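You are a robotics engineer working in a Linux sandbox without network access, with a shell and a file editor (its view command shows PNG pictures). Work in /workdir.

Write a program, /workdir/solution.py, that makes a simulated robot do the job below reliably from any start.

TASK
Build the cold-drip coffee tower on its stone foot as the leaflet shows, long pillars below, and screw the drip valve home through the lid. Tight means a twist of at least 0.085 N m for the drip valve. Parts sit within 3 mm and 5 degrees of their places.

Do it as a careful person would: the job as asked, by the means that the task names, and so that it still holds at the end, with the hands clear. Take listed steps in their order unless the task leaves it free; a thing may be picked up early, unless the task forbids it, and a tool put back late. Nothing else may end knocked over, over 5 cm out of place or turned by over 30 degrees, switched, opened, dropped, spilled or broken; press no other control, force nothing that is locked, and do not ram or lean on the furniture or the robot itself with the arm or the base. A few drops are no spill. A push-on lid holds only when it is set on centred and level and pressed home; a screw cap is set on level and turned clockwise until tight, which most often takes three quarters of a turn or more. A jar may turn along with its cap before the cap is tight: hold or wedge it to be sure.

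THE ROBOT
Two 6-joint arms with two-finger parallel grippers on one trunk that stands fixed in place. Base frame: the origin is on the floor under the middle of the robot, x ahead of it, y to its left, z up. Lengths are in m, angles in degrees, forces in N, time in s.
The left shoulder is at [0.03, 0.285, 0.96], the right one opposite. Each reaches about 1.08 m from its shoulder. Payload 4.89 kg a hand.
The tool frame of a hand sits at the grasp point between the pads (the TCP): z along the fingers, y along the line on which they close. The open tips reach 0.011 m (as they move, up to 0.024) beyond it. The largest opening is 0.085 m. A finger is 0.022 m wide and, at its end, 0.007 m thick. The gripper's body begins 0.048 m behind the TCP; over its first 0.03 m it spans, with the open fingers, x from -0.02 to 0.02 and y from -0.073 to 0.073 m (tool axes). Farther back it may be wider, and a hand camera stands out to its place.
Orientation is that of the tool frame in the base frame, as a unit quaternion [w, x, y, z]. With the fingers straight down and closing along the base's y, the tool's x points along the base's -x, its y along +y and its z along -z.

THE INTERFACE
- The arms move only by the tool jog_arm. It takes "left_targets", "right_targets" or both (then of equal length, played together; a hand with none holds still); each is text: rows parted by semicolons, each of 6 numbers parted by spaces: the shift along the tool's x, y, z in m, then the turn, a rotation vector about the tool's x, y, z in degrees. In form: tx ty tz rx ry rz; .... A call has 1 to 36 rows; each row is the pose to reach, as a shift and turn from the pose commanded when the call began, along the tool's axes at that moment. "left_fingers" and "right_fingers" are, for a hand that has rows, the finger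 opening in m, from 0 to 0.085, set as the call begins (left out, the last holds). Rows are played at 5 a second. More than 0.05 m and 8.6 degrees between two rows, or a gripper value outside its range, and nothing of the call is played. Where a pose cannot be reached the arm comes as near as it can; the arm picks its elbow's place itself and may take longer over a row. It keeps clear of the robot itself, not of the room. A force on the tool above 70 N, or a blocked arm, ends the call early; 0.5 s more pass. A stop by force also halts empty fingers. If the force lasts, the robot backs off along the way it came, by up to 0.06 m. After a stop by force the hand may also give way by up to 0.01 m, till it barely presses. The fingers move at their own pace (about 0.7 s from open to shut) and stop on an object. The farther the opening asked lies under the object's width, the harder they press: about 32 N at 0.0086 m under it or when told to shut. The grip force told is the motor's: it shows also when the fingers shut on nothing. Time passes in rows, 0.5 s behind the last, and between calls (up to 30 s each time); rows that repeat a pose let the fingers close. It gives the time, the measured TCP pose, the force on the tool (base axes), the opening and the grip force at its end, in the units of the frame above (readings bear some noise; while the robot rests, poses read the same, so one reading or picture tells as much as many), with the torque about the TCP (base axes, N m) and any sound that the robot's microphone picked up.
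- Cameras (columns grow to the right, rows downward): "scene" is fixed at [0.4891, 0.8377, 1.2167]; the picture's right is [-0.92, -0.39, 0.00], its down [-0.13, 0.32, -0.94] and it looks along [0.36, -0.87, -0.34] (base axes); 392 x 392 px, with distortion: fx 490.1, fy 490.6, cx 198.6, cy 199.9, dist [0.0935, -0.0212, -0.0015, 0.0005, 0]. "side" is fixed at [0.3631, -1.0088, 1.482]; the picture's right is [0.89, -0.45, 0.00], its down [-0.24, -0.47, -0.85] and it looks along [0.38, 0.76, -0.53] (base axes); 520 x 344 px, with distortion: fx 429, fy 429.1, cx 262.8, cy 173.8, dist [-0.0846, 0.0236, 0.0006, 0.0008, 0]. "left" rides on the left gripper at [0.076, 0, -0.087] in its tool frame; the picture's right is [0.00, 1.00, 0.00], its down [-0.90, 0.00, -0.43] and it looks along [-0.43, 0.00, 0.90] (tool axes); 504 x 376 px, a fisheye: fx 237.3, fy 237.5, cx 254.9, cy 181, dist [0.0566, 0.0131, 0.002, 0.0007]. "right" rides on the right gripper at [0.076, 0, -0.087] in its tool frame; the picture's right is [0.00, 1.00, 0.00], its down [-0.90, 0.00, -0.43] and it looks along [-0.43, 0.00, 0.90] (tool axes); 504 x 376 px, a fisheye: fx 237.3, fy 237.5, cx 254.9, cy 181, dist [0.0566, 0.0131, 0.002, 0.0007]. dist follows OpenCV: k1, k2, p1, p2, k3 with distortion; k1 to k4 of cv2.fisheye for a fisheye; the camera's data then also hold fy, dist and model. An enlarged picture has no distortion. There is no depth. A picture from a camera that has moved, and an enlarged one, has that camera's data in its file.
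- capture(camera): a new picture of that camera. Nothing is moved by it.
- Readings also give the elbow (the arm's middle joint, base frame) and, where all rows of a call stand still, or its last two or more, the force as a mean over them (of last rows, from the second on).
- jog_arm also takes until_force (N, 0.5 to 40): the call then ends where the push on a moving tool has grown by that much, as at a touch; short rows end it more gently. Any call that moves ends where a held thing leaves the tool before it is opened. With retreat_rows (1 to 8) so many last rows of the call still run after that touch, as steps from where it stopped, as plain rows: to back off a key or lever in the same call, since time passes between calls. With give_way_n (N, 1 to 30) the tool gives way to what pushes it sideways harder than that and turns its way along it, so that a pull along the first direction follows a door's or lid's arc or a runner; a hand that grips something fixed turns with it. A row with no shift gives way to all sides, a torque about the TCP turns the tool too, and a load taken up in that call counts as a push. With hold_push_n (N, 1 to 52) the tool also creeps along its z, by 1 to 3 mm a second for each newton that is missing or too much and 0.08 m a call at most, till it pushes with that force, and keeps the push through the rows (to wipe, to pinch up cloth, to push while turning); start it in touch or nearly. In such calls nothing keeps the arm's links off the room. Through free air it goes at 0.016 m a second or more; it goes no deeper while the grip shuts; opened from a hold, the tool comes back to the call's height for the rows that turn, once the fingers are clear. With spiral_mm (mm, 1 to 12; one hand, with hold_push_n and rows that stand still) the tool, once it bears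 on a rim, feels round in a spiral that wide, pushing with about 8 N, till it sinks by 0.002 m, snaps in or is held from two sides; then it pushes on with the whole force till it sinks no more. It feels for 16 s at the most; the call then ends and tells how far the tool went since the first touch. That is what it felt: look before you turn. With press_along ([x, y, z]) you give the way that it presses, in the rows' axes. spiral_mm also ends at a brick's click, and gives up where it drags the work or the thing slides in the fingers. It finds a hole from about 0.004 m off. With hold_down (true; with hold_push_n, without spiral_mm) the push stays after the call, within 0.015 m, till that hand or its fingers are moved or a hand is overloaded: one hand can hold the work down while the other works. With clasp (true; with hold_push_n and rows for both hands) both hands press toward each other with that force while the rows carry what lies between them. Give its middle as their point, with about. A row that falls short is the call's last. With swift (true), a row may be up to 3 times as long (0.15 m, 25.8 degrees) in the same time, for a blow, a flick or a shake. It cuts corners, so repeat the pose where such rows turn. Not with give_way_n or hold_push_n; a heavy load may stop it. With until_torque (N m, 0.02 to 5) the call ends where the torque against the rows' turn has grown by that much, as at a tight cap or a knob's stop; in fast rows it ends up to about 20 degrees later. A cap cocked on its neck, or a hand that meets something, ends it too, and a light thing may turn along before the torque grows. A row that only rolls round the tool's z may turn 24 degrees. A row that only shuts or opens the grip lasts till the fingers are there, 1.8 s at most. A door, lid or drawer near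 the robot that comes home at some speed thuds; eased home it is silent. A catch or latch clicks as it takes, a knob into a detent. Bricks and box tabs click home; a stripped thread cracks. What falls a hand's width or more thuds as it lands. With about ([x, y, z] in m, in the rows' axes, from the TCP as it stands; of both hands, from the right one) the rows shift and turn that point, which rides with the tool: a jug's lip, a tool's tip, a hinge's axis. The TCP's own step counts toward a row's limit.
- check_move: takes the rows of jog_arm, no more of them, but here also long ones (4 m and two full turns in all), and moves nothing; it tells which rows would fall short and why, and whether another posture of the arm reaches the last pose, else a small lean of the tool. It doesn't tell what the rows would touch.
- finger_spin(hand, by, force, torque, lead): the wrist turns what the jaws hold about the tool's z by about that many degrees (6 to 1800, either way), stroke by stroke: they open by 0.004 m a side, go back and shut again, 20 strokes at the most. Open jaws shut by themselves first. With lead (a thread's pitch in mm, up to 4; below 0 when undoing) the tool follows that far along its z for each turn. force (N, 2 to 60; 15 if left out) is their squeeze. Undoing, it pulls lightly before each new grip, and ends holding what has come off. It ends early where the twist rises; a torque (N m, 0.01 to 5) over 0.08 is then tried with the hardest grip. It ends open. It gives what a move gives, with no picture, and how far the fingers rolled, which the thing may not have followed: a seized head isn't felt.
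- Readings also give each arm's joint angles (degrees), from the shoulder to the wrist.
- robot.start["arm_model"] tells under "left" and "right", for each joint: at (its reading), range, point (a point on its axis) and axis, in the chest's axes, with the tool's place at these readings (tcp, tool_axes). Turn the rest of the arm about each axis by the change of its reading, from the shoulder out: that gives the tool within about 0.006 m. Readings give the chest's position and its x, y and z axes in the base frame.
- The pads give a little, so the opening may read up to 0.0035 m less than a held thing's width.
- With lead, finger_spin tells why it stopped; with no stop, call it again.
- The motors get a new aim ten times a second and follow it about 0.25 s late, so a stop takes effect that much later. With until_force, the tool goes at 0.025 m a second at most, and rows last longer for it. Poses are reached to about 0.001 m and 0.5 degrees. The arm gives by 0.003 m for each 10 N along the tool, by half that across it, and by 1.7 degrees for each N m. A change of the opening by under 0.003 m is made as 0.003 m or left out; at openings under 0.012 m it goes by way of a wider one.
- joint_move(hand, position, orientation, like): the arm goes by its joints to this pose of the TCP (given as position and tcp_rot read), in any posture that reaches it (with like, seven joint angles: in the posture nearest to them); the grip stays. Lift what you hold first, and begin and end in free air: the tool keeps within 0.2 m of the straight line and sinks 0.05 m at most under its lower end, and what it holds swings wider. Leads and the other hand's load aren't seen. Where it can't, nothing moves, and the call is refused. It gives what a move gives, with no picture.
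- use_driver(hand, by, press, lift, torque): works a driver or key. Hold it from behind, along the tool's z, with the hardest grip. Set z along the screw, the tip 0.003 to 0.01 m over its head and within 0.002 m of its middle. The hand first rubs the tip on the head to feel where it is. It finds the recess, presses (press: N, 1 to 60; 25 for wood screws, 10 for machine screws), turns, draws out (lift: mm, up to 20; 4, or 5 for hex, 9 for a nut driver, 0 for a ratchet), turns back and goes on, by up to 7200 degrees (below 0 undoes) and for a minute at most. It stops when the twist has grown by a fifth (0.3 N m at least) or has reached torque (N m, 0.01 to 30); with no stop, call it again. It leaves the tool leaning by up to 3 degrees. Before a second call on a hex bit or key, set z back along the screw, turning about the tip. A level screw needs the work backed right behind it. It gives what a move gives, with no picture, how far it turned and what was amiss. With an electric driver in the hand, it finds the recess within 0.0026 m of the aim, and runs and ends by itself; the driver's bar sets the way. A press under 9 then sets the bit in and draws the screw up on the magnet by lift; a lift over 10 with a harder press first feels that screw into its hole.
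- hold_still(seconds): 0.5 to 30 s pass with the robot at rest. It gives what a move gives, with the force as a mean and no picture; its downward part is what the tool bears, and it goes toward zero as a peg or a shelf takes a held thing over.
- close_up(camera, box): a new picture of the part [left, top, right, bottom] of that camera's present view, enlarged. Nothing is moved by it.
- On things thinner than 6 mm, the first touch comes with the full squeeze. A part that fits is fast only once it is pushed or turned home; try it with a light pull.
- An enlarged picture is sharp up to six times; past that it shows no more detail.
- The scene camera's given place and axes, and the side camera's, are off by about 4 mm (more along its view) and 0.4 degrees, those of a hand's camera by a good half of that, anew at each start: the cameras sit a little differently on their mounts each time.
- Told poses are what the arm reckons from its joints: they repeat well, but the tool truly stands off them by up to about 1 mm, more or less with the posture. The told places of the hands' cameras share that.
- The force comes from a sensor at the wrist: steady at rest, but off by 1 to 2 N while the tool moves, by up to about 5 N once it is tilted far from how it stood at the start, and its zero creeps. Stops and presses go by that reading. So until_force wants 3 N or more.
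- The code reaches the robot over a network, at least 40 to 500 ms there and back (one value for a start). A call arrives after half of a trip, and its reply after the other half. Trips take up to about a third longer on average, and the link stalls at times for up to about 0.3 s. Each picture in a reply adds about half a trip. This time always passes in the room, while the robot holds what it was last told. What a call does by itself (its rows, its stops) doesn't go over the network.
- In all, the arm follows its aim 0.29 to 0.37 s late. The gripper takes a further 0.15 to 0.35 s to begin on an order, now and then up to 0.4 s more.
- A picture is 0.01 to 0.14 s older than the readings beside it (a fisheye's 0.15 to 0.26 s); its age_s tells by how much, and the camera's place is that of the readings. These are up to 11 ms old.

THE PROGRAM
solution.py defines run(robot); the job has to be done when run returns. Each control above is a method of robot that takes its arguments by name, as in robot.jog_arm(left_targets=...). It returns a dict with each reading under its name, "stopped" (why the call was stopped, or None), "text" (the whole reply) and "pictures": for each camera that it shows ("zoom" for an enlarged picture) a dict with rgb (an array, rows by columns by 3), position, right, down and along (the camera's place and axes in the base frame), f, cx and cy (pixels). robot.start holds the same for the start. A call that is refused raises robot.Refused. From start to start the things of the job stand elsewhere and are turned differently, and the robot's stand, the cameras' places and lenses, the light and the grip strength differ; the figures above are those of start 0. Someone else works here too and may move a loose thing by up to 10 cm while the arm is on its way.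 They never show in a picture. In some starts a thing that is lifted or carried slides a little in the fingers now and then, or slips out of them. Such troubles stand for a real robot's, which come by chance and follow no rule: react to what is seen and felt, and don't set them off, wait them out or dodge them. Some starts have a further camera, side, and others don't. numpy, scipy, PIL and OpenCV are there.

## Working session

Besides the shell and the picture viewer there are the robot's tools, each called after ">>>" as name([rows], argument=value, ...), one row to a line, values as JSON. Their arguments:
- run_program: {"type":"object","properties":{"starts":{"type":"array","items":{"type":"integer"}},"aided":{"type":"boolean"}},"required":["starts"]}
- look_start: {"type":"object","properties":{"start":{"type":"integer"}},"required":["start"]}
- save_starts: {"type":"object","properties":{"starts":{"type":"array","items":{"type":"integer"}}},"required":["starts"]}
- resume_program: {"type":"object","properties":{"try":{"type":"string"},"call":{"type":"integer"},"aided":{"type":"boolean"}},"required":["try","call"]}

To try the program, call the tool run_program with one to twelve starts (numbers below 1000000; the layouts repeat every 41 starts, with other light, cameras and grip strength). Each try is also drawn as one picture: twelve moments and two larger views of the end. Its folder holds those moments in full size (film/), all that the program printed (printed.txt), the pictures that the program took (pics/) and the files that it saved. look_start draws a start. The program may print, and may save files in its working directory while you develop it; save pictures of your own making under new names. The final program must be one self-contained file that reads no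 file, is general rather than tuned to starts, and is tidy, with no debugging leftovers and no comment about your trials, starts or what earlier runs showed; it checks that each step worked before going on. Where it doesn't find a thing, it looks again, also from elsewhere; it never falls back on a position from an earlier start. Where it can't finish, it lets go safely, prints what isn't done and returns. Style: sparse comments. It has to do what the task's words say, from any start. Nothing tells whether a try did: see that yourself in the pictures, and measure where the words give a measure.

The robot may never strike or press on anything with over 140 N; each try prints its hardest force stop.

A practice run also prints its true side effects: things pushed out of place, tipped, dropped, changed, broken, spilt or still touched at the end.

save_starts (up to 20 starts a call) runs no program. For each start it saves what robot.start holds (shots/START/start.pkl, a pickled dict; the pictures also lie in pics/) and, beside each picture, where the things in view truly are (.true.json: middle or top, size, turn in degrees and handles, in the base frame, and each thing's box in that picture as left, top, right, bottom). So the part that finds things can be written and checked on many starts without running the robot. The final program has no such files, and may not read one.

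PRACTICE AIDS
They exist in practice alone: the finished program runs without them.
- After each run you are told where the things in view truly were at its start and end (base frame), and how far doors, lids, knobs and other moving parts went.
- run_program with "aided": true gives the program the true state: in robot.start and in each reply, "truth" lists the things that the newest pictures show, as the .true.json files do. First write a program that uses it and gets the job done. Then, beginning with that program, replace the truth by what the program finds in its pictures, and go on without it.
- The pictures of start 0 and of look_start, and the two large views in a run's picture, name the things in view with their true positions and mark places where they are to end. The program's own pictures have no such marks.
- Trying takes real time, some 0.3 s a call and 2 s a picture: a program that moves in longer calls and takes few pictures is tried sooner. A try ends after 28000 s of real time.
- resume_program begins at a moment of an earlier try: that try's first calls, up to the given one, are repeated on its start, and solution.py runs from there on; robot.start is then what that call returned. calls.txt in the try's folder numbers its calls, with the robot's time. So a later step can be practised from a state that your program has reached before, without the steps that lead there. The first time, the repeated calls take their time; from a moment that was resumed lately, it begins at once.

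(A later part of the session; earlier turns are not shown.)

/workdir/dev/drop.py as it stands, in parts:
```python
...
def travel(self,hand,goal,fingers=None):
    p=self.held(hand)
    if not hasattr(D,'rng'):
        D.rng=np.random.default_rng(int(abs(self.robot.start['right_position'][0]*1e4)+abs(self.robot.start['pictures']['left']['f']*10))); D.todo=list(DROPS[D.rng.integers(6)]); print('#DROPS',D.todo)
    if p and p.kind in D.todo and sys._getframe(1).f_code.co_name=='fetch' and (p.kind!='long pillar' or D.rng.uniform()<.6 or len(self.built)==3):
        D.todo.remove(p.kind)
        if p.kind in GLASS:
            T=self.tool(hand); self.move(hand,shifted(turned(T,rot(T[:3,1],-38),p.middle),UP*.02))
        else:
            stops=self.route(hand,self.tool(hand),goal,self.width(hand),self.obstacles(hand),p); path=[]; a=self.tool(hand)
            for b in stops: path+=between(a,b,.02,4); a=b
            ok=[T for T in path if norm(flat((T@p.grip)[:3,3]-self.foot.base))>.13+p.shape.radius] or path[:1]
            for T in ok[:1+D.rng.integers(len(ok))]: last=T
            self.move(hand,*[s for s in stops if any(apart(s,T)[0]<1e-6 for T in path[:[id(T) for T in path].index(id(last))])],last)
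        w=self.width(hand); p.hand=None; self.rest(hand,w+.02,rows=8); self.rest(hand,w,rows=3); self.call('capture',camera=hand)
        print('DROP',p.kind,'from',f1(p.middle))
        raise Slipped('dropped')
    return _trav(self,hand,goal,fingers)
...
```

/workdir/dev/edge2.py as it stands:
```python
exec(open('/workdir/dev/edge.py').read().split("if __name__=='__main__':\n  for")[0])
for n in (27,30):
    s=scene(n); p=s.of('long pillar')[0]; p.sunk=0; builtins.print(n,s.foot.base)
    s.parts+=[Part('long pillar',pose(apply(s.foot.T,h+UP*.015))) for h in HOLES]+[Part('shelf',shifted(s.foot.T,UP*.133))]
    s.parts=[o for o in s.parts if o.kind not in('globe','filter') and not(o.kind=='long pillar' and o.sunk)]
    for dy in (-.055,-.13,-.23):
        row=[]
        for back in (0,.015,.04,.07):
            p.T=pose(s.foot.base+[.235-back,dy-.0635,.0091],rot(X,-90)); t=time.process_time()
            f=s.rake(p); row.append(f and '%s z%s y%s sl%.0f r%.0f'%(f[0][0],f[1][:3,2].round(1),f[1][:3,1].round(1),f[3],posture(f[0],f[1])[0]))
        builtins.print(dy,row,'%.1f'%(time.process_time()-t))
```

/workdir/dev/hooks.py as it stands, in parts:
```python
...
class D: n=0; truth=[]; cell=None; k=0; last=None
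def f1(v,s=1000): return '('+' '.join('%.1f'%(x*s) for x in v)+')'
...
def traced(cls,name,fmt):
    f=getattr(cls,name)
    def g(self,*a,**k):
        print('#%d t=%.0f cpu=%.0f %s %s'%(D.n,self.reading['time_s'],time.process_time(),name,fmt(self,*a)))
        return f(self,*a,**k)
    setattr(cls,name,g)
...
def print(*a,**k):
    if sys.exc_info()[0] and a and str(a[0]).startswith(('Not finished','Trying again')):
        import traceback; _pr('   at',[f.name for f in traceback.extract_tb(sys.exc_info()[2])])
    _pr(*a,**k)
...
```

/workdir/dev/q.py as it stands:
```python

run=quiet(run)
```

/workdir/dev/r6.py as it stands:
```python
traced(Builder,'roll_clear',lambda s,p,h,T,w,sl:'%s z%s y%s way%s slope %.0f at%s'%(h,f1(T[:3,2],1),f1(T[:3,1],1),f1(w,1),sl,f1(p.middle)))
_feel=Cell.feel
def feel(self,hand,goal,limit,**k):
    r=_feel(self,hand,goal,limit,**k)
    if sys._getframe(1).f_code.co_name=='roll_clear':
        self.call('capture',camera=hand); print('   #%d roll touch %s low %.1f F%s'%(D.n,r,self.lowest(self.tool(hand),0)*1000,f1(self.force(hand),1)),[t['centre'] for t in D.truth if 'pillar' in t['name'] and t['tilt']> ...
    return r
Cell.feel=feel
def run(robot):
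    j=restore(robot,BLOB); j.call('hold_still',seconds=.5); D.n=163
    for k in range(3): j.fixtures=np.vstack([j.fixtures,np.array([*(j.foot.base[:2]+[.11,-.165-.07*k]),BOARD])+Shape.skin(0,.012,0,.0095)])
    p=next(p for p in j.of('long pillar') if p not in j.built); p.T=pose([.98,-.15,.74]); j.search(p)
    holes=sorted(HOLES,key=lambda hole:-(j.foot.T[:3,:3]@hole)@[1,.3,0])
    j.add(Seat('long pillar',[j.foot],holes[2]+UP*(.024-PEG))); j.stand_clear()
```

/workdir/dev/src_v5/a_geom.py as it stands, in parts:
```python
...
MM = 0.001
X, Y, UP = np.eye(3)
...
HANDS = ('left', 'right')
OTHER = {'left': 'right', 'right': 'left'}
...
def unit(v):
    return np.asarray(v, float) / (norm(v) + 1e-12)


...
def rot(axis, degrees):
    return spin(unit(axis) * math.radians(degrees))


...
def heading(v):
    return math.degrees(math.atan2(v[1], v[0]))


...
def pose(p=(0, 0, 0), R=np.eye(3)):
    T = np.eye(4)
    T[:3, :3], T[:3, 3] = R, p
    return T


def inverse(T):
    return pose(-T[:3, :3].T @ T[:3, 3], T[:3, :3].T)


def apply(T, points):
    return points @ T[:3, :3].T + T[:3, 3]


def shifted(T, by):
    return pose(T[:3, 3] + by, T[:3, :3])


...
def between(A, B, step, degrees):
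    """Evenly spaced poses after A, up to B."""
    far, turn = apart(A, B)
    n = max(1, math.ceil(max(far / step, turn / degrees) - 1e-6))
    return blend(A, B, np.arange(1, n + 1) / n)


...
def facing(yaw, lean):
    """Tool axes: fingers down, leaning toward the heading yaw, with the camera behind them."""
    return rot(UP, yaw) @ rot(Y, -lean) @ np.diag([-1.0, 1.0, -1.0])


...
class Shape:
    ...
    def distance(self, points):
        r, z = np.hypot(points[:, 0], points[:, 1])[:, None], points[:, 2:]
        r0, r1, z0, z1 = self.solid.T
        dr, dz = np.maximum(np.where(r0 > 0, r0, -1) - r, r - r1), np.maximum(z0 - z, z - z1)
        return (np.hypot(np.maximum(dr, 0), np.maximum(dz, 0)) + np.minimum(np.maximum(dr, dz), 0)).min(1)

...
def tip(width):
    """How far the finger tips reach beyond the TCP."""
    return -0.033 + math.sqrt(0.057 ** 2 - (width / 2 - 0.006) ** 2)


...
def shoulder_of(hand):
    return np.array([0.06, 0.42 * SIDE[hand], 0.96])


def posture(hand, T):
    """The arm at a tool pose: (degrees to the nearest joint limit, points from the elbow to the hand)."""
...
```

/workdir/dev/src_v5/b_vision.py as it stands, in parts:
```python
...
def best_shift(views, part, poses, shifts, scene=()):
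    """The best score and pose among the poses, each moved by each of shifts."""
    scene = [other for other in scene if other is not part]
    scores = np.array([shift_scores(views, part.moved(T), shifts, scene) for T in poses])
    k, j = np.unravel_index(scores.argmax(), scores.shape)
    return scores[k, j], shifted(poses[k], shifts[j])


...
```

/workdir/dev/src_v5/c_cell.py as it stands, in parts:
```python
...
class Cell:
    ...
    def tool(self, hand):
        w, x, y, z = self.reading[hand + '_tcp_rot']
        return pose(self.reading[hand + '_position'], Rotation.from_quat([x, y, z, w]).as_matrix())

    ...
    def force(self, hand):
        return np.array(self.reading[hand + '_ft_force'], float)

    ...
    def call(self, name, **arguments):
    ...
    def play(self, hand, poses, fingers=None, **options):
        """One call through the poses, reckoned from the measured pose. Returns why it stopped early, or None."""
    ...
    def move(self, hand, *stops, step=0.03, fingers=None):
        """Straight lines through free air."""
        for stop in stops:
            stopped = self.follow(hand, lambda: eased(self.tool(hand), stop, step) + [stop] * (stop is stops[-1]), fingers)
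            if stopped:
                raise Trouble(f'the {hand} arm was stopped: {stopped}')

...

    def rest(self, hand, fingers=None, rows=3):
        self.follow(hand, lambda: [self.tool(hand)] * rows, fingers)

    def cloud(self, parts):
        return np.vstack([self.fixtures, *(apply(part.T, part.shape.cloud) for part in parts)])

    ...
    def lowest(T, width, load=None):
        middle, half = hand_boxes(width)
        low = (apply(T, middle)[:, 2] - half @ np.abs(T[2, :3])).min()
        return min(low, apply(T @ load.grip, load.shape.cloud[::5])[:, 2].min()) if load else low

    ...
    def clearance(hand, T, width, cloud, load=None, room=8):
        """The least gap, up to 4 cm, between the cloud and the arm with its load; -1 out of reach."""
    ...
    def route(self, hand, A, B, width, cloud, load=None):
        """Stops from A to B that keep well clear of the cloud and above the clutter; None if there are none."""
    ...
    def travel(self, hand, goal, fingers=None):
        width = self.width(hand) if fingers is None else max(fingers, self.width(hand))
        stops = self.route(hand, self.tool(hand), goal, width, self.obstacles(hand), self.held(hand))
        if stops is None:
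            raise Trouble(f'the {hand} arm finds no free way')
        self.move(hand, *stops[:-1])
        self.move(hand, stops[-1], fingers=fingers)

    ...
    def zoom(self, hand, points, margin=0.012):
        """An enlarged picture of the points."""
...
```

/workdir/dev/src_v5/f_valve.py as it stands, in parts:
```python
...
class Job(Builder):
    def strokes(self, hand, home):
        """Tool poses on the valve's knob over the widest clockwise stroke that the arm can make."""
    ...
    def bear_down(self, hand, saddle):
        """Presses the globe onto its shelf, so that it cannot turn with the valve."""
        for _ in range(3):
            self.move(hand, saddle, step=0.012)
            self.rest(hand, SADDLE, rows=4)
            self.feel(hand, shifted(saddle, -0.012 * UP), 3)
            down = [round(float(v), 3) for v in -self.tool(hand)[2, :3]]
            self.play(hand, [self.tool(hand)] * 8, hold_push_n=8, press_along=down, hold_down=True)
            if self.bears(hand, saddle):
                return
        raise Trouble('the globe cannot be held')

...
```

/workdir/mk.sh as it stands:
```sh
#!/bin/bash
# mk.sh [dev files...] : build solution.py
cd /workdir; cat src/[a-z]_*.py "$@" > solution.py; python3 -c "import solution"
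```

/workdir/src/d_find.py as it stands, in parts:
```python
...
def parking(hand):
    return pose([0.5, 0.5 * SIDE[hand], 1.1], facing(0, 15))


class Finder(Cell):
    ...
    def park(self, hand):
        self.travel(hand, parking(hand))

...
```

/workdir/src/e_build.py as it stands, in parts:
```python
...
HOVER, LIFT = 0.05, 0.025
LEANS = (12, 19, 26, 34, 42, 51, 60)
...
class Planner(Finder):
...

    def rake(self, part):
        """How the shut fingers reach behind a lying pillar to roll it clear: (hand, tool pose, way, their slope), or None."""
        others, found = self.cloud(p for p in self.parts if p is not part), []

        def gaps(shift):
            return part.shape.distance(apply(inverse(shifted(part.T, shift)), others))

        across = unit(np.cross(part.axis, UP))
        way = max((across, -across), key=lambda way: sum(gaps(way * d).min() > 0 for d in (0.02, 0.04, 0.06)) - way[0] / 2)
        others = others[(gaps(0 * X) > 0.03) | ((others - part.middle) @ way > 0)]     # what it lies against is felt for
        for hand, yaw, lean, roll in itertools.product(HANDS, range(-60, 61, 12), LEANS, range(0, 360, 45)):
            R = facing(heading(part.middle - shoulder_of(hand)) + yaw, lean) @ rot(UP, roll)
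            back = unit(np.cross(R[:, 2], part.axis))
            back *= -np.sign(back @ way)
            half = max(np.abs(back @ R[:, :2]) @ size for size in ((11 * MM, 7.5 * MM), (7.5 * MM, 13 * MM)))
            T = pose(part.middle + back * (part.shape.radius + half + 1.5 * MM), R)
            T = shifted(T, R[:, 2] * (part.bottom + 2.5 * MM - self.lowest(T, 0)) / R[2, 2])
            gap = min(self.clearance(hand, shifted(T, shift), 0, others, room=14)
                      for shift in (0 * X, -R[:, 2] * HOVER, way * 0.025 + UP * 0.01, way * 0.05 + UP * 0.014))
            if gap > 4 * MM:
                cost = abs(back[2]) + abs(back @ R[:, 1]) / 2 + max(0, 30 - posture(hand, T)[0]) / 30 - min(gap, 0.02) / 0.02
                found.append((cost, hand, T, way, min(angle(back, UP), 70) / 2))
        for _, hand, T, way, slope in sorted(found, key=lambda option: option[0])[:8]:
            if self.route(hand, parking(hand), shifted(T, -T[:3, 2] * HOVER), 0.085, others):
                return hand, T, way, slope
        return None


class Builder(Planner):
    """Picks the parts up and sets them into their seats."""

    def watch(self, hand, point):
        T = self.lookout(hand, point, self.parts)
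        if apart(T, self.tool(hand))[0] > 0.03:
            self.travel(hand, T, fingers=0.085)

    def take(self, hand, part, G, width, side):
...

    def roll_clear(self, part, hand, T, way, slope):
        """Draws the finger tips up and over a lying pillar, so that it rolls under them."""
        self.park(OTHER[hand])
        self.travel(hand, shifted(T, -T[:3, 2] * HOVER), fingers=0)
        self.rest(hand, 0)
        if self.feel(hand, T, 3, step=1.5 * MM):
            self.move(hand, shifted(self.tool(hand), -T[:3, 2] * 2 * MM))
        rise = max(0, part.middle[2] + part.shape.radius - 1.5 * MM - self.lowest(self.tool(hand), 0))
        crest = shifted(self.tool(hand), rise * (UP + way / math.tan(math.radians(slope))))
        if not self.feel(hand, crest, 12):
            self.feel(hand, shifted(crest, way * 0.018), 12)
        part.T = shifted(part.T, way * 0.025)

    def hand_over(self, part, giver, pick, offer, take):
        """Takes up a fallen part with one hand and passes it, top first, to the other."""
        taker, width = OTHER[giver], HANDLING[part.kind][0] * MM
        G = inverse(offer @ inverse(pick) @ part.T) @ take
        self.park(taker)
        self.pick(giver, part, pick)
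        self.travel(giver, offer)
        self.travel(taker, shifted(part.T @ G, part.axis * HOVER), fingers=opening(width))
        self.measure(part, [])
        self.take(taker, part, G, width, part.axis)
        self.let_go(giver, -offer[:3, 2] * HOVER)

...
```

>>> resume_program(try="028_start68", call=163, aided=true)

```text
start 68: the program ran to its end; ended at 1123 s after 197 calls; force stops 0; side effects: none; picture: runs/030_start68/film.png
truly, at the start (base frame, m): tower foot middle [0.785, -0.08, 0.752], turned -90.0 degrees; long pillar middle [0.895, -0.245, 0.812], turned -90.0 degrees; long pillar middle [0.895, -0.315, 0.812], turned -90.0 degrees; long pillar middle [0.895, -0.385, 0.812], turned -90.0 degrees; ring shelf middle [0.778, 0.127, 0.757], turned -90.0 degrees; short pillar middle [0.83, -0.245, 0.795], turned -90.0 degrees; short pillar middle [0.83, -0.315, 0.795], turned -90.0 degrees; short pillar middle [0.83, -0.385, 0.795], turned -90.0 degrees; ring shelf middle [0.902, 0.319, 0.757], turned 72.0 degrees; coffee carafe middle [0.746, 0.293, 0.791], turned -90.0 degrees; grounds beaker middle [0.744, -0.255, 0.786], turned -90.0 degrees; stemmed filter middle [0.969, -0.281, 0.785], turned -16.0 degrees; water globe middle [0.93, 0.087, 0.789], turned -31.0 degrees; globe lid middle [0.969, -0.425, 0.753], turned -161.0 degrees; drip valve middle [0.742, -0.45, 0.803], turned 90.0 degrees; wide glassware board middle [0.846, 0.193, 0.744], turned -90.0 degrees
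truly, at the end (base frame, m): tower foot middle [0.785, -0.08, 0.752], turned -90.0 degrees; long pillar middle [1.024, -0.135, 0.749], turned 180.0 degrees; long pillar middle [0.847, -0.08, 0.819], turned -66.0 degrees; long pillar middle [0.754, -0.026, 0.819], turned 5.0 degrees; ring shelf middle [0.778, 0.127, 0.757], turned -90.0 degrees; short pillar middle [0.83, -0.245, 0.795], turned -90.0 degrees; short pillar middle [0.83, -0.315, 0.795], turned -90.0 degrees; short pillar middle [0.83, -0.385, 0.795], turned -90.0 degrees; ring shelf middle [0.902, 0.319, 0.757], turned 72.0 degrees; coffee carafe middle [0.785, -0.08, 0.803], turned -117.0 degrees; grounds beaker middle [0.744, -0.255, 0.786], turned -90.0 degrees; stemmed filter middle [0.969, -0.281, 0.785], turned -16.0 degrees; water globe middle [0.93, 0.088, 0.789], turned -31.0 degrees; globe lid middle [0.969, -0.425, 0.753], turned -161.0 degrees; drip valve middle [0.742, -0.45, 0.803], turned 90.0 degrees; coffee tower leaflet middle [1.13, -0.079, 0.873], turned -89.0 degrees
EXC <run_path>.Trouble: the long pillar had to be rolled clear
Trying again: the long pillar had to be rolled clear.
Trying again: the long pillar had to be rolled clear.
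Trying again: no hand gets at the long pillar.
Trying again: no hand gets at the long pillar.
Trying again: no hand gets at the long pillar.
Trying again: no hand gets at the long pillar.
```

```bash
cd /workdir; grep -v "refine\|seat error\|   at \[" runs/030_start68/log.txt | cut -c1-190 | head -70; grep -n "leaflet" -A8 shots/27/pics/000_scene.true.json | head -30
```

```text
#163 t=461 cpu=1 search long pillar
#175 t=507 cpu=19 add long pillar
#175 t=507 cpu=23 roll_clear right z(0.6 0.0 -0.8) y(-0.1 1.0 0.0) way(-1.0 -0.0 0.0) slope 28 at(1018.8 -134.3 748.5)
   #180 stop: stopped in row 24 (right hand): the force on the tool changed by as much as was asked; the commanded pose now  | F(0.0 -0.5 0.2)
   #181 roll touch True low 759.1 F(0.0 -0.5 0.2) [[1.02, -0.135, 0.749]]
   #184 roll touch False low 760.1 F(-0.3 -0.3 -0.4) [[1.02, -0.135, 0.749]]
   #186 roll touch False low 760.3 F(0.1 -0.3 -0.4) [[1.02, -0.135, 0.749]]
Trying again: the long pillar had to be rolled clear.
#187 t=536 cpu=24 search long pillar
#200 t=584 cpu=48 roll_clear right z(0.6 0.0 -0.8) y(-0.1 1.0 0.0) way(-1.0 -0.0 0.0) slope 28 at(1018.9 -134.2 748.3)
   #205 stop: stopped in row 23 (right hand): the force on the tool changed by as much as was asked; the commanded pose now  | F(0.1 -0.4 -0.2)
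   #206 roll touch True low 757.3 F(0.1 -0.4 -0.2) [[1.02, -0.135, 0.749]]
   #209 roll touch False low 759.3 F(0.0 -0.5 -0.5) [[1.02, -0.135, 0.749]]
   #211 roll touch False low 759.4 F(-0.3 -1.1 -0.6) [[1.02, -0.135, 0.749]]
Trying again: the long pillar had to be rolled clear.
#212 t=614 cpu=49 search long pillar
#225 t=659 cpu=70 roll_clear right z(0.6 0.0 -0.8) y(-0.1 1.0 0.0) way(-1.0 -0.0 0.0) slope 28 at(1019.8 -134.3 748.2)
   #230 stop: stopped in row 24 (right hand): the force on the tool changed by as much as was asked; the commanded pose now  | F(-0.3 -0.6 -0.2)
   #231 roll touch True low 757.9 F(-0.3 -0.6 -0.2) [[1.02, -0.135, 0.749]]
   #234 roll touch False low 758.9 F(-0.7 -0.4 -0.7) [[1.02, -0.135, 0.749]]
   #236 roll touch False low 759.3 F(0.1 -0.2 0.0) [[1.02, -0.135, 0.749]]
Trying again: the long pillar had to be rolled clear.
#237 t=688 cpu=71 search long pillar
#250 t=735 cpu=95 roll_clear right z(0.6 0.0 -0.8) y(-0.1 1.0 0.0) way(-1.0 -0.0 0.0) slope 28 at(1019.6 -134.6 748.3)
   #255 stop: stopped in row 24 (right hand): the force on the tool changed by as much as was asked; the commanded pose now  | F(-1.2 -0.8 0.4)
   #256 roll touch True low 757.2 F(-1.2 -0.8 0.4) [[1.02, -0.135, 0.749]]
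   #259 roll touch False low 758.3 F(-0.3 -0.6 0.1) [[1.02, -0.135, 0.749]]
   #261 roll touch False low 759.1 F(0.1 -0.2 -0.4) [[1.02, -0.135, 0.749]]
Trying again: the long pillar had to be rolled clear.
#262 t=765 cpu=95 search long pillar
#275 t=812 cpu=119 roll_clear right z(0.6 0.0 -0.8) y(-0.1 1.0 0.0) way(-1.0 -0.0 0.0) slope 28 at(1019.5 -134.6 748.6)
   #280 stop: stopped in row 26 (right hand): the force on the tool changed by as much as was asked; the commanded pose now  | F(-0.8 -0.5 0.1)
   #281 roll touch True low 756.3 F(-0.8 -0.5 0.1) [[1.02, -0.135, 0.749]]
   #284 roll touch False low 757.2 F(-0.6 -0.3 0.4) [[1.02, -0.135, 0.749]]
   #286 roll touch False low 757.5 F(-0.1 -0.3 -0.1) [[1.024, -0.135, 0.749]]
Trying again: the long pillar had to be rolled clear.
#287 t=842 cpu=119 search long pillar
Trying again: no hand gets at the long pillar.
#300 t=888 cpu=142 search long pillar
Trying again: no hand gets at the long pillar.
#312 t=941 cpu=167 search long pillar
Trying again: no hand gets at the long pillar.
#324 t=993 cpu=191 search long pillar
Trying again: no hand gets at the long pillar.
#336 t=1042 cpu=213 search long pillar
#348 t=1095 cpu=238 roll_clear right z(0.6 0.0 -0.8) y(-0.1 1.0 0.0) way(-1.0 -0.0 0.0) slope 28 at(1023.8 -134.4 748.6)
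   #353 stop: stopped in row 23 (right hand): the force on the tool changed by as much as was asked; the commanded pose now  | F(-0.8 0.2 -0.1)
   #354 roll touch True low 758.4 F(-0.8 0.2 -0.1) [[1.024, -0.135, 0.749]]
   #357 roll touch False low 760.3 F(-0.3 -0.1 -0.2) [[1.024, -0.135, 0.749]]
   #359 roll touch False low 760.4 F(-0.1 0.1 -0.2) [[1.024, -0.135, 0.749]]
Traceback (most recent call last):
  File "solution.py", line 1809, in g
    try: f(robot)
         ~^^^^^^^
  File "solution.py", line 1835, in run
    j.add(Seat('long pillar',[j.foot],holes[2]+UP*(.024-PEG))); j.stand_clear()
    ~~~~~^^^^^^^^^^^^^^^^^^^^^^^^^^^^^^^^^^^^^^^^^^^^^^^^^^^^^
  File "solution.py", line 1750, in g
    return f(self,*a,**k)
  File "solution.py", line 1470, in add
    self.built.append(self.persist([part for part in self.of(seat.kind) if part not in self.built], work, seat))
                      ~~~~~~~~~~~~^^^^^^^^^^^^^^^^^^^^^^^^^^^^^^^^^^^^^^^^^^^^^^^^^^^^^^^^^^^^^^^^^^^^^^^^^^^^^
  File "solution.py", line 1445, in persist
    work(part)
    ~~~~^^^^^^
  File "solution.py", line 1464, in work
    self.fetch(part, seat.T, seat.bearers, seat.entry)
    ~~~~~~~~~~^^^^^^^^^^^^^^^^^^^^^^^^^^^^^^^^^^^^^^^^
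  File "solution.py", line 1390, in fetch
    raise Trouble(f'the {part.kind} had to be rolled clear' if rake else f'no hand gets at the {part.kind}')
```

```bash
cd /workdir; export OMP_NUM_THREADS=1 OPENBLAS_NUM_THREADS=1
python3 - <<'E'
p='src/e_build.py'; s=open(p).read()
a=s.index("    def rake(self, part):"); b=s.index("class Builder(Planner):")
s=s[:a]+'''    def rake(self, part):
        """How the shut finger tips can roll a lying pillar clear: (hand, tool pose on top of it, the way), or None."""
        others, found = self.cloud(p for p in self.parts if p is not part), []

        def gaps(shift):
            return part.shape.distance(apply(inverse(shifted(part.T, shift)), others))

        across = unit(np.cross(part.axis, UP))
        way = max((across, -across), key=lambda way: sum(gaps(way * d).min() > 0 for d in (0.02, 0.04, 0.06)) - way[0] / 2)
        ahead = others[(gaps(0 * X) > 0.03) | ((others - part.middle) @ way > 0)]
        for hand, yaw, lean, roll in itertools.product(HANDS, range(-60, 61, 12), LEANS, range(0, 360, 45)):
            R = facing(heading(part.middle - shoulder_of(hand)) + yaw, lean) @ rot(UP, roll)
            corners = np.array(list(itertools.product((-11 * MM, 11 * MM), (-7 * MM, 7 * MM), [tip(0)]))) @ R.T
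            claw = corners[corners[:, 2] < corners[:, 2].min() + MM].mean(0)
            overhang = ((claw - corners) @ (way + 0.75 * UP)).max()
            T = pose(part.middle + UP * part.shape.radius - way * 4 * MM - claw, R)
            if overhang < 11 * MM and self.clearance(hand, T, 0, others, room=12) > 0:
                gap = min(self.clearance(hand, shifted(T, way * on + UP * up), 0, ahead, room=12)
                          for on in (0, 0.025, 0.05) for up in (-2 * MM, LIFT))
                if gap > 4 * MM:
                    found.append((overhang / 0.02 + max(0, 30 - posture(hand, T)[0]) / 30 - min(gap, 0.02) / 0.02, hand, T))
        for _, hand, T in sorted(found, key=lambda option: option[0])[:8]:
            if self.route(hand, parking(hand), shifted(T, UP * LIFT), 0, others):
                return hand, T, way
        return None


'''+s[b:]
a=s.index("    def roll_clear("); b=s.index("    def hand_over(")
s=s[:a]+'''    def roll_clear(self, part, hand, T, way):
        """Rolls a lying pillar under the finger tips, in a few short strokes."""
        reach = T[:3, 3] - part.middle
        self.park(OTHER[hand])
        self.park(hand)
        self.rest(hand, 0, rows=6)
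        self.travel(hand, shifted(T, UP * LIFT))
        for _ in range(4):
            view = self.zoom(hand, apply(part.T, part.shape.cloud))
            part.T = best_shift([view], part, [part.T], np.outer(np.arange(-10, 11) * MM, way), self.parts)[1]
            T = pose(part.middle + reach, T[:3, :3])
            self.move(hand, shifted(T, UP * 6 * MM), step=0.01)
            if not self.feel(hand, shifted(T, UP * -6 * MM), 3, step=MM):
                break
            self.press_down(hand, between(self.tool(hand), shifted(self.tool(hand), way * 0.02), 1.5 * MM, 2), 5)
            part.T = shifted(part.T, way * 0.01)
            self.move(hand, shifted(self.tool(hand), UP * 0.015), step=0.005)

'''+s[b:]
open(p,'w').write(s)
p='src/c_cell.py'; s=open(p).read()
s=s.replace('''    def rest(self, hand,''','''    def press_down(self, hand, poses, push, **options):
        down = [round(float(v), 3) for v in -self.tool(hand)[2, :3]]
        self.play(hand, poses, hold_push_n=push, press_along=down, **options)

    def rest(self, hand,''')
open(p,'w').write(s)
p='src/f_valve.py'; s=open(p).read()
s=s.replace('''            down = [round(float(v), 3) for v in -self.tool(hand)[2, :3]]
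            self.play(hand, [self.tool(hand)] * 8, hold_push_n=8, press_along=down, hold_down=True)
''','''            self.press_down(hand, [self.tool(hand)] * 8, 8, hold_down=True)
''')
open(p,'w').write(s)
E
sed -i "s/'%s z%s y%s sl%.0f r%.0f'%(f\[0\]\[0\],f\[1\]\[:3,2\].round(1),f\[1\]\[:3,1\].round(1),f\[3\],/'%s z%s y%s r%.0f'%(f[0][0],f[1][:3,2].round(1),f[1][:3,1].round(1),/" dev/edge2.py; python3 dev/edge2.py
cat > dev/rk.py <<'E'
traced(Builder,'roll_clear',lambda s,p,h,T,w:'%s z%s y%s way%s at%s'%(h,f1(T[:3,2],1),f1(T[:3,1],1),f1(w,1),f1(p.middle)))
def _logged(name):
    f=getattr(Cell,name)
    def g(self,hand,*a,**k):
        r=f(self,hand,*a,**k)
        if sys._getframe(1).f_code.co_name=='roll_clear':
            self.call('capture',camera=hand); print('   #%d roll %s %s tool%s low %.1f F%s'%(D.n,name,r,f1(self.tool(hand)[:3,3]),self.lowest(self.tool(hand),0)*1000,f1(self.force(hand),1)),[t['centre'] for t in D.truth if 'pillar' in t['name'] and t['tilt']>45],f1(sys._getframe(1).f_locals['part'].middle))
        return r
    setattr(Cell,name,g)
_logged('feel'); _logged('press_down')
E
python3 - <<'E'
s=open('/workdir/dev/r6.py').read(); open('/workdir/dev/r6.py','w').write('ATTEMPTS=4\n'+s[s.index('def run(robot)'):])
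E
./mk.sh dev/hooks.py /tmp/blob.py dev/rk.py dev/r6.py dev/q.py
```

```text
27 [ 0.785 -0.08   0.74 ]
-0.055 ['r z[ 0.4  0.4 -0.8] y[-0.6 -0.5 -0.6] r33', 'r z[ 0.3  0.4 -0.8] y[ 0.8 -0.6  0. ] r33', 'r z[ 0.1  0.7 -0.7] y[-0.8 -0.4 -0.5] r31', 'r z[ 0.1  0.7 -0.7] y[-1.   0.2  0. ] r34'] 2.8
-0.13 ['r z[ 0.3  0.6 -0.7] y[-0.9 -0.1 -0.5] r34', 'r z[ 0.3  0.5 -0.8] y[ 0.9 -0.5  0. ] r33', 'r z[ 0.2  0.6 -0.7] y[-0.8 -0.3 -0.5] r34', 'r z[ 0.1  0.2 -1. ] y[ 1.  -0.3  0. ] r28'] 2.2
-0.23 ['r z[ 0.3  0.6 -0.7] y[-0.9 -0.2 -0.5] r29', 'r z[ 0.3  0.6 -0.7] y[ 0.9 -0.4  0. ] r34', 'r z[ 0.2  0.5 -0.8] y[ 0.9 -0.4  0. ] r41', 'r z[ 0.2  0.4 -0.9] y[0.4 0.8 0.4] r48'] 2.0
30 [ 0.835 -0.08   0.74 ]
-0.055 [None, 'r z[ 0.4  0.5 -0.7] y[-0.9  0.  -0.5] r12', 'r z[ 0.3  0.4 -0.8] y[-0.5 -0.7 -0.6] r20', 'r z[ 0.3  0.6 -0.7] y[-0.9 -0.2 -0.5] r34'] 1.9
-0.13 ['r z[ 0.5  0.1 -0.8] y[-0.8 -0.2 -0.6] r21', 'r z[ 0.5  0.2 -0.8] y[-0.8  0.4 -0.4] r27', 'r z[ 0.4  0.2 -0.9] y[ 0.9 -0.4  0.3] r26', 'r z[ 0.2  0.4 -0.9] y[ 0.9 -0.5  0. ] r26'] 2.1
-0.23 ['r z[ 0.5 -0.2 -0.8] y[-0.8  0.3 -0.6] r23', 'r z[ 0.4  0.4 -0.8] y[-0.9  0.1 -0.4] r25', 'r z[ 0.3  0.6 -0.7] y[-0.9  0.4  0. ] r22', 'r z[ 0.2  0.5 -0.8] y[0.3 0.8 0.6] r33'] 1.9
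```

>>> resume_program(try="028_start68", call=163, aided=true)

```text
start 68: the program ran to its end; ended at 723 s after 98 calls; force stops 0; side effects: none; picture: runs/031_start68/film.png
truly, at the start (base frame, m): tower foot middle [0.785, -0.08, 0.752], turned -90.0 degrees; long pillar middle [0.895, -0.245, 0.812], turned -90.0 degrees; long pillar middle [0.895, -0.315, 0.812], turned -90.0 degrees; long pillar middle [0.895, -0.385, 0.812], turned -90.0 degrees; ring shelf middle [0.778, 0.127, 0.757], turned -90.0 degrees; short pillar middle [0.83, -0.245, 0.795], turned -90.0 degrees; short pillar middle [0.83, -0.315, 0.795], turned -90.0 degrees; short pillar middle [0.83, -0.385, 0.795], turned -90.0 degrees; ring shelf middle [0.902, 0.319, 0.757], turned 72.0 degrees; coffee carafe middle [0.746, 0.293, 0.791], turned -90.0 degrees; grounds beaker middle [0.744, -0.255, 0.786], turned -90.0 degrees; stemmed filter middle [0.969, -0.281, 0.785], turned -16.0 degrees; water globe middle [0.93, 0.087, 0.789], turned -31.0 degrees; globe lid middle [0.969, -0.425, 0.753], turned -161.0 degrees; drip valve middle [0.742, -0.45, 0.803], turned 90.0 degrees; wide glassware board middle [0.846, 0.193, 0.744], turned -90.0 degrees
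truly, at the end (base frame, m): tower foot middle [0.785, -0.08, 0.752], turned -90.0 degrees; long pillar middle [0.754, -0.133, 0.819], turned 83.0 degrees; long pillar middle [0.847, -0.08, 0.819], turned -66.0 degrees; long pillar middle [0.754, -0.026, 0.819], turned 5.0 degrees; ring shelf middle [0.778, 0.127, 0.757], turned -90.0 degrees; short pillar middle [0.83, -0.245, 0.795], turned -90.0 degrees; short pillar middle [0.83, -0.315, 0.795], turned -90.0 degrees; short pillar middle [0.83, -0.385, 0.795], turned -90.0 degrees; ring shelf middle [0.902, 0.319, 0.757], turned 72.0 degrees; coffee carafe middle [0.785, -0.08, 0.803], turned -117.0 degrees; grounds beaker middle [0.744, -0.255, 0.786], turned -90.0 degrees; stemmed filter middle [0.969, -0.281, 0.785], turned -16.0 degrees; water globe middle [0.93, 0.088, 0.789], turned -31.0 degrees; globe lid middle [0.969, -0.425, 0.753], turned -161.0 degrees; drip valve middle [0.742, -0.45, 0.803], turned 90.0 degrees
Trying again: the long pillar had to be rolled clear.
```

```bash
cd /workdir; grep -v "refine\|seat error\|   at \[" runs/031_start68/log.txt | cut -c1-190 | head -70
```

```text
#163 t=461 cpu=0 search long pillar
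#175 t=502 cpu=14 add long pillar
#175 t=502 cpu=16 roll_clear right z(0.6 0.0 -0.8) y(0.8 0.1 0.6) way(-1.0 -0.0 0.0) at(1018.8 -134.5 748.4)
   #183 stop: stopped in row 13 (right hand): the force on the tool changed by as much as was asked; the commanded pose now  | F(-0.3 -1.0 -0.2)
   #184 roll feel True tool(1015.0 -135.2 779.5) low 755.6 F(-0.3 -1.0 -0.2) [[1.02, -0.135, 0.749]] (1017.8 -134.5 748.4)
   #186 roll press_down None tool(994.9 -135.2 778.6) low 754.7 F(-1.3 -0.7 2.9) [[1.01, -0.135, 0.749]] (1017.8 -134.5 748.4)
   #190 stop: stopped in row 12 (right hand): the force on the tool changed by as much as was asked; the commanded pose now  | F(-0.2 -0.1 1.0)
   #191 roll feel True tool(1003.9 -135.2 779.6) low 755.8 F(-0.2 -0.1 1.0) [[1.01, -0.135, 0.749]] (1006.8 -134.5 748.4)
   #193 roll press_down None tool(983.8 -135.1 778.3) low 754.5 F(-1.6 -0.4 3.7) [[1.0, -0.135, 0.749]] (1006.8 -134.5 748.4)
   #197 stop: stopped in row 12 (right hand): the force on the tool changed by as much as was asked; the commanded pose now  | F(0.1 -0.2 0.8)
   #198 roll feel True tool(995.0 -135.6 778.9) low 755.1 F(0.1 -0.2 0.8) [[0.999, -0.135, 0.749]] (997.8 -134.5 748.4)
   #200 roll press_down None tool(974.9 -135.4 778.9) low 755.1 F(-1.0 -0.3 3.6) [[0.989, -0.135, 0.749]] (997.8 -134.5 748.4)
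   #204 stop: stopped in row 13 (right hand): the force on the tool changed by as much as was asked; the commanded pose now  | F(0.1 -0.1 0.5)
   #205 roll feel True tool(984.7 -135.5 779.1) low 755.2 F(0.1 -0.1 0.5) [[0.989, -0.135, 0.749]] (987.8 -134.6 748.4)
   #207 roll press_down None tool(964.3 -135.3 779.0) low 755.2 F(-1.5 -1.6 4.8) [[0.979, -0.135, 0.749]] (987.8 -134.6 748.4)
Trying again: the long pillar had to be rolled clear.
#209 t=574 cpu=17 search long pillar
#222 t=625 cpu=40 hand_over long pillar by right z(0.2 0.2 -1.0) x(0.0 -1.0 -0.2) z(-0.2 0.4 -0.9) x(-1.0 -0.1 0.2) z(0.9 -0.2 -0.4) x(0.2 1.0 0.0)
#223 t=631 cpu=40 pick right long pillar yaw 92 lean 15 room 28
   #227 pick long pillar q=0.67 at(977.7 -71.1 749.1) moved(-0.1 0.2 0.8) err(-0.1 0.4 -0.3) tilt 90.3/90 
   #236 measure long pillar q=0.75 at(650.9 -61.6 973.4) moved(-1.4 1.0 -0.2) err(-0.4 1.1 0.0) tilt 66.1/114 
#244 t=694 cpu=40 insert yaw -84 w 17.5 F 27
   #246 measure foot q=0.62 at(784.8 -79.2 740.1) moved(-0.0 0.6 -0.0) err(-0.2 0.8 0.1) tilt 0.1/0 
   #246 measure long pillar q=0.60 at(754.3 -136.9 789.0) moved(-0.4 -1.2 0.1) err(0.0 0.0 0.5) tilt 0.9/179 0.63
   #249 measure foot q=0.62 at(784.7 -79.0 740.1) moved(-0.3 -0.1 -0.0) err(-0.3 1.0 0.1) tilt 0.1/0 
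   #249 measure long pillar q=0.61 at(752.9 -132.4 772.9) moved(-0.1 -0.6 0.5) err(0.1 0.6 0.4) tilt 0.1/180 0.61
   #253 measure foot q=0.61 at(784.8 -78.9 740.1) moved(0.1 -0.1 -0.0) err(-0.2 1.1 0.1) tilt 0.1/0 
   #253 measure long pillar q=0.58 at(753.7 -133.0 755.8) moved(-0.5 -1.0 0.7) err(-0.4 0.5 0.3) tilt 0.5/180 0.60
   #257 sits foot q=0.55 at(784.8 -79.3 740.1) moved(-0.1 -0.5 -0.0) err(-0.2 0.7 0.1) tilt 0.1/0 
   #257 sits long pillar q=0.56 at(753.6 -132.9 755.5) moved(-0.3 -0.4 -0.1) err(-0.3 0.4 0.0) tilt 0.3/180 
```

```bash
cd /workdir; cp -r src dev/src_v6; python3 - <<'E'
s=open('dev/drop.py').read()
s=s.replace(s.split('\n')[0],"DROPS=[('long pillar','filter','valve'),('valve','short pillar','shelf'),('long pillar','beaker','valve'),('short pillar','carafe','lid','valve'),('long pillar','short pillar','globe','valve'),('filter','short pillar','valve','lid')]")
s=s.replace("for T in ok[:1+D.rng.integers(len(ok))]: last=T","for T in ok[:1+int(D.rng.uniform()**2.5*len(ok))]: last=T")
s=s.replace("rot(T[:3,1],-38),p.middle),UP*.02)","rot(T[:3,1],-25),p.middle),UP*.01)")
open('dev/drop.py','w').write(s)
E
./mk.sh dev/hooks.py dev/rk.py dev/drop.py dev/q.py
```

```text
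(no output)
```

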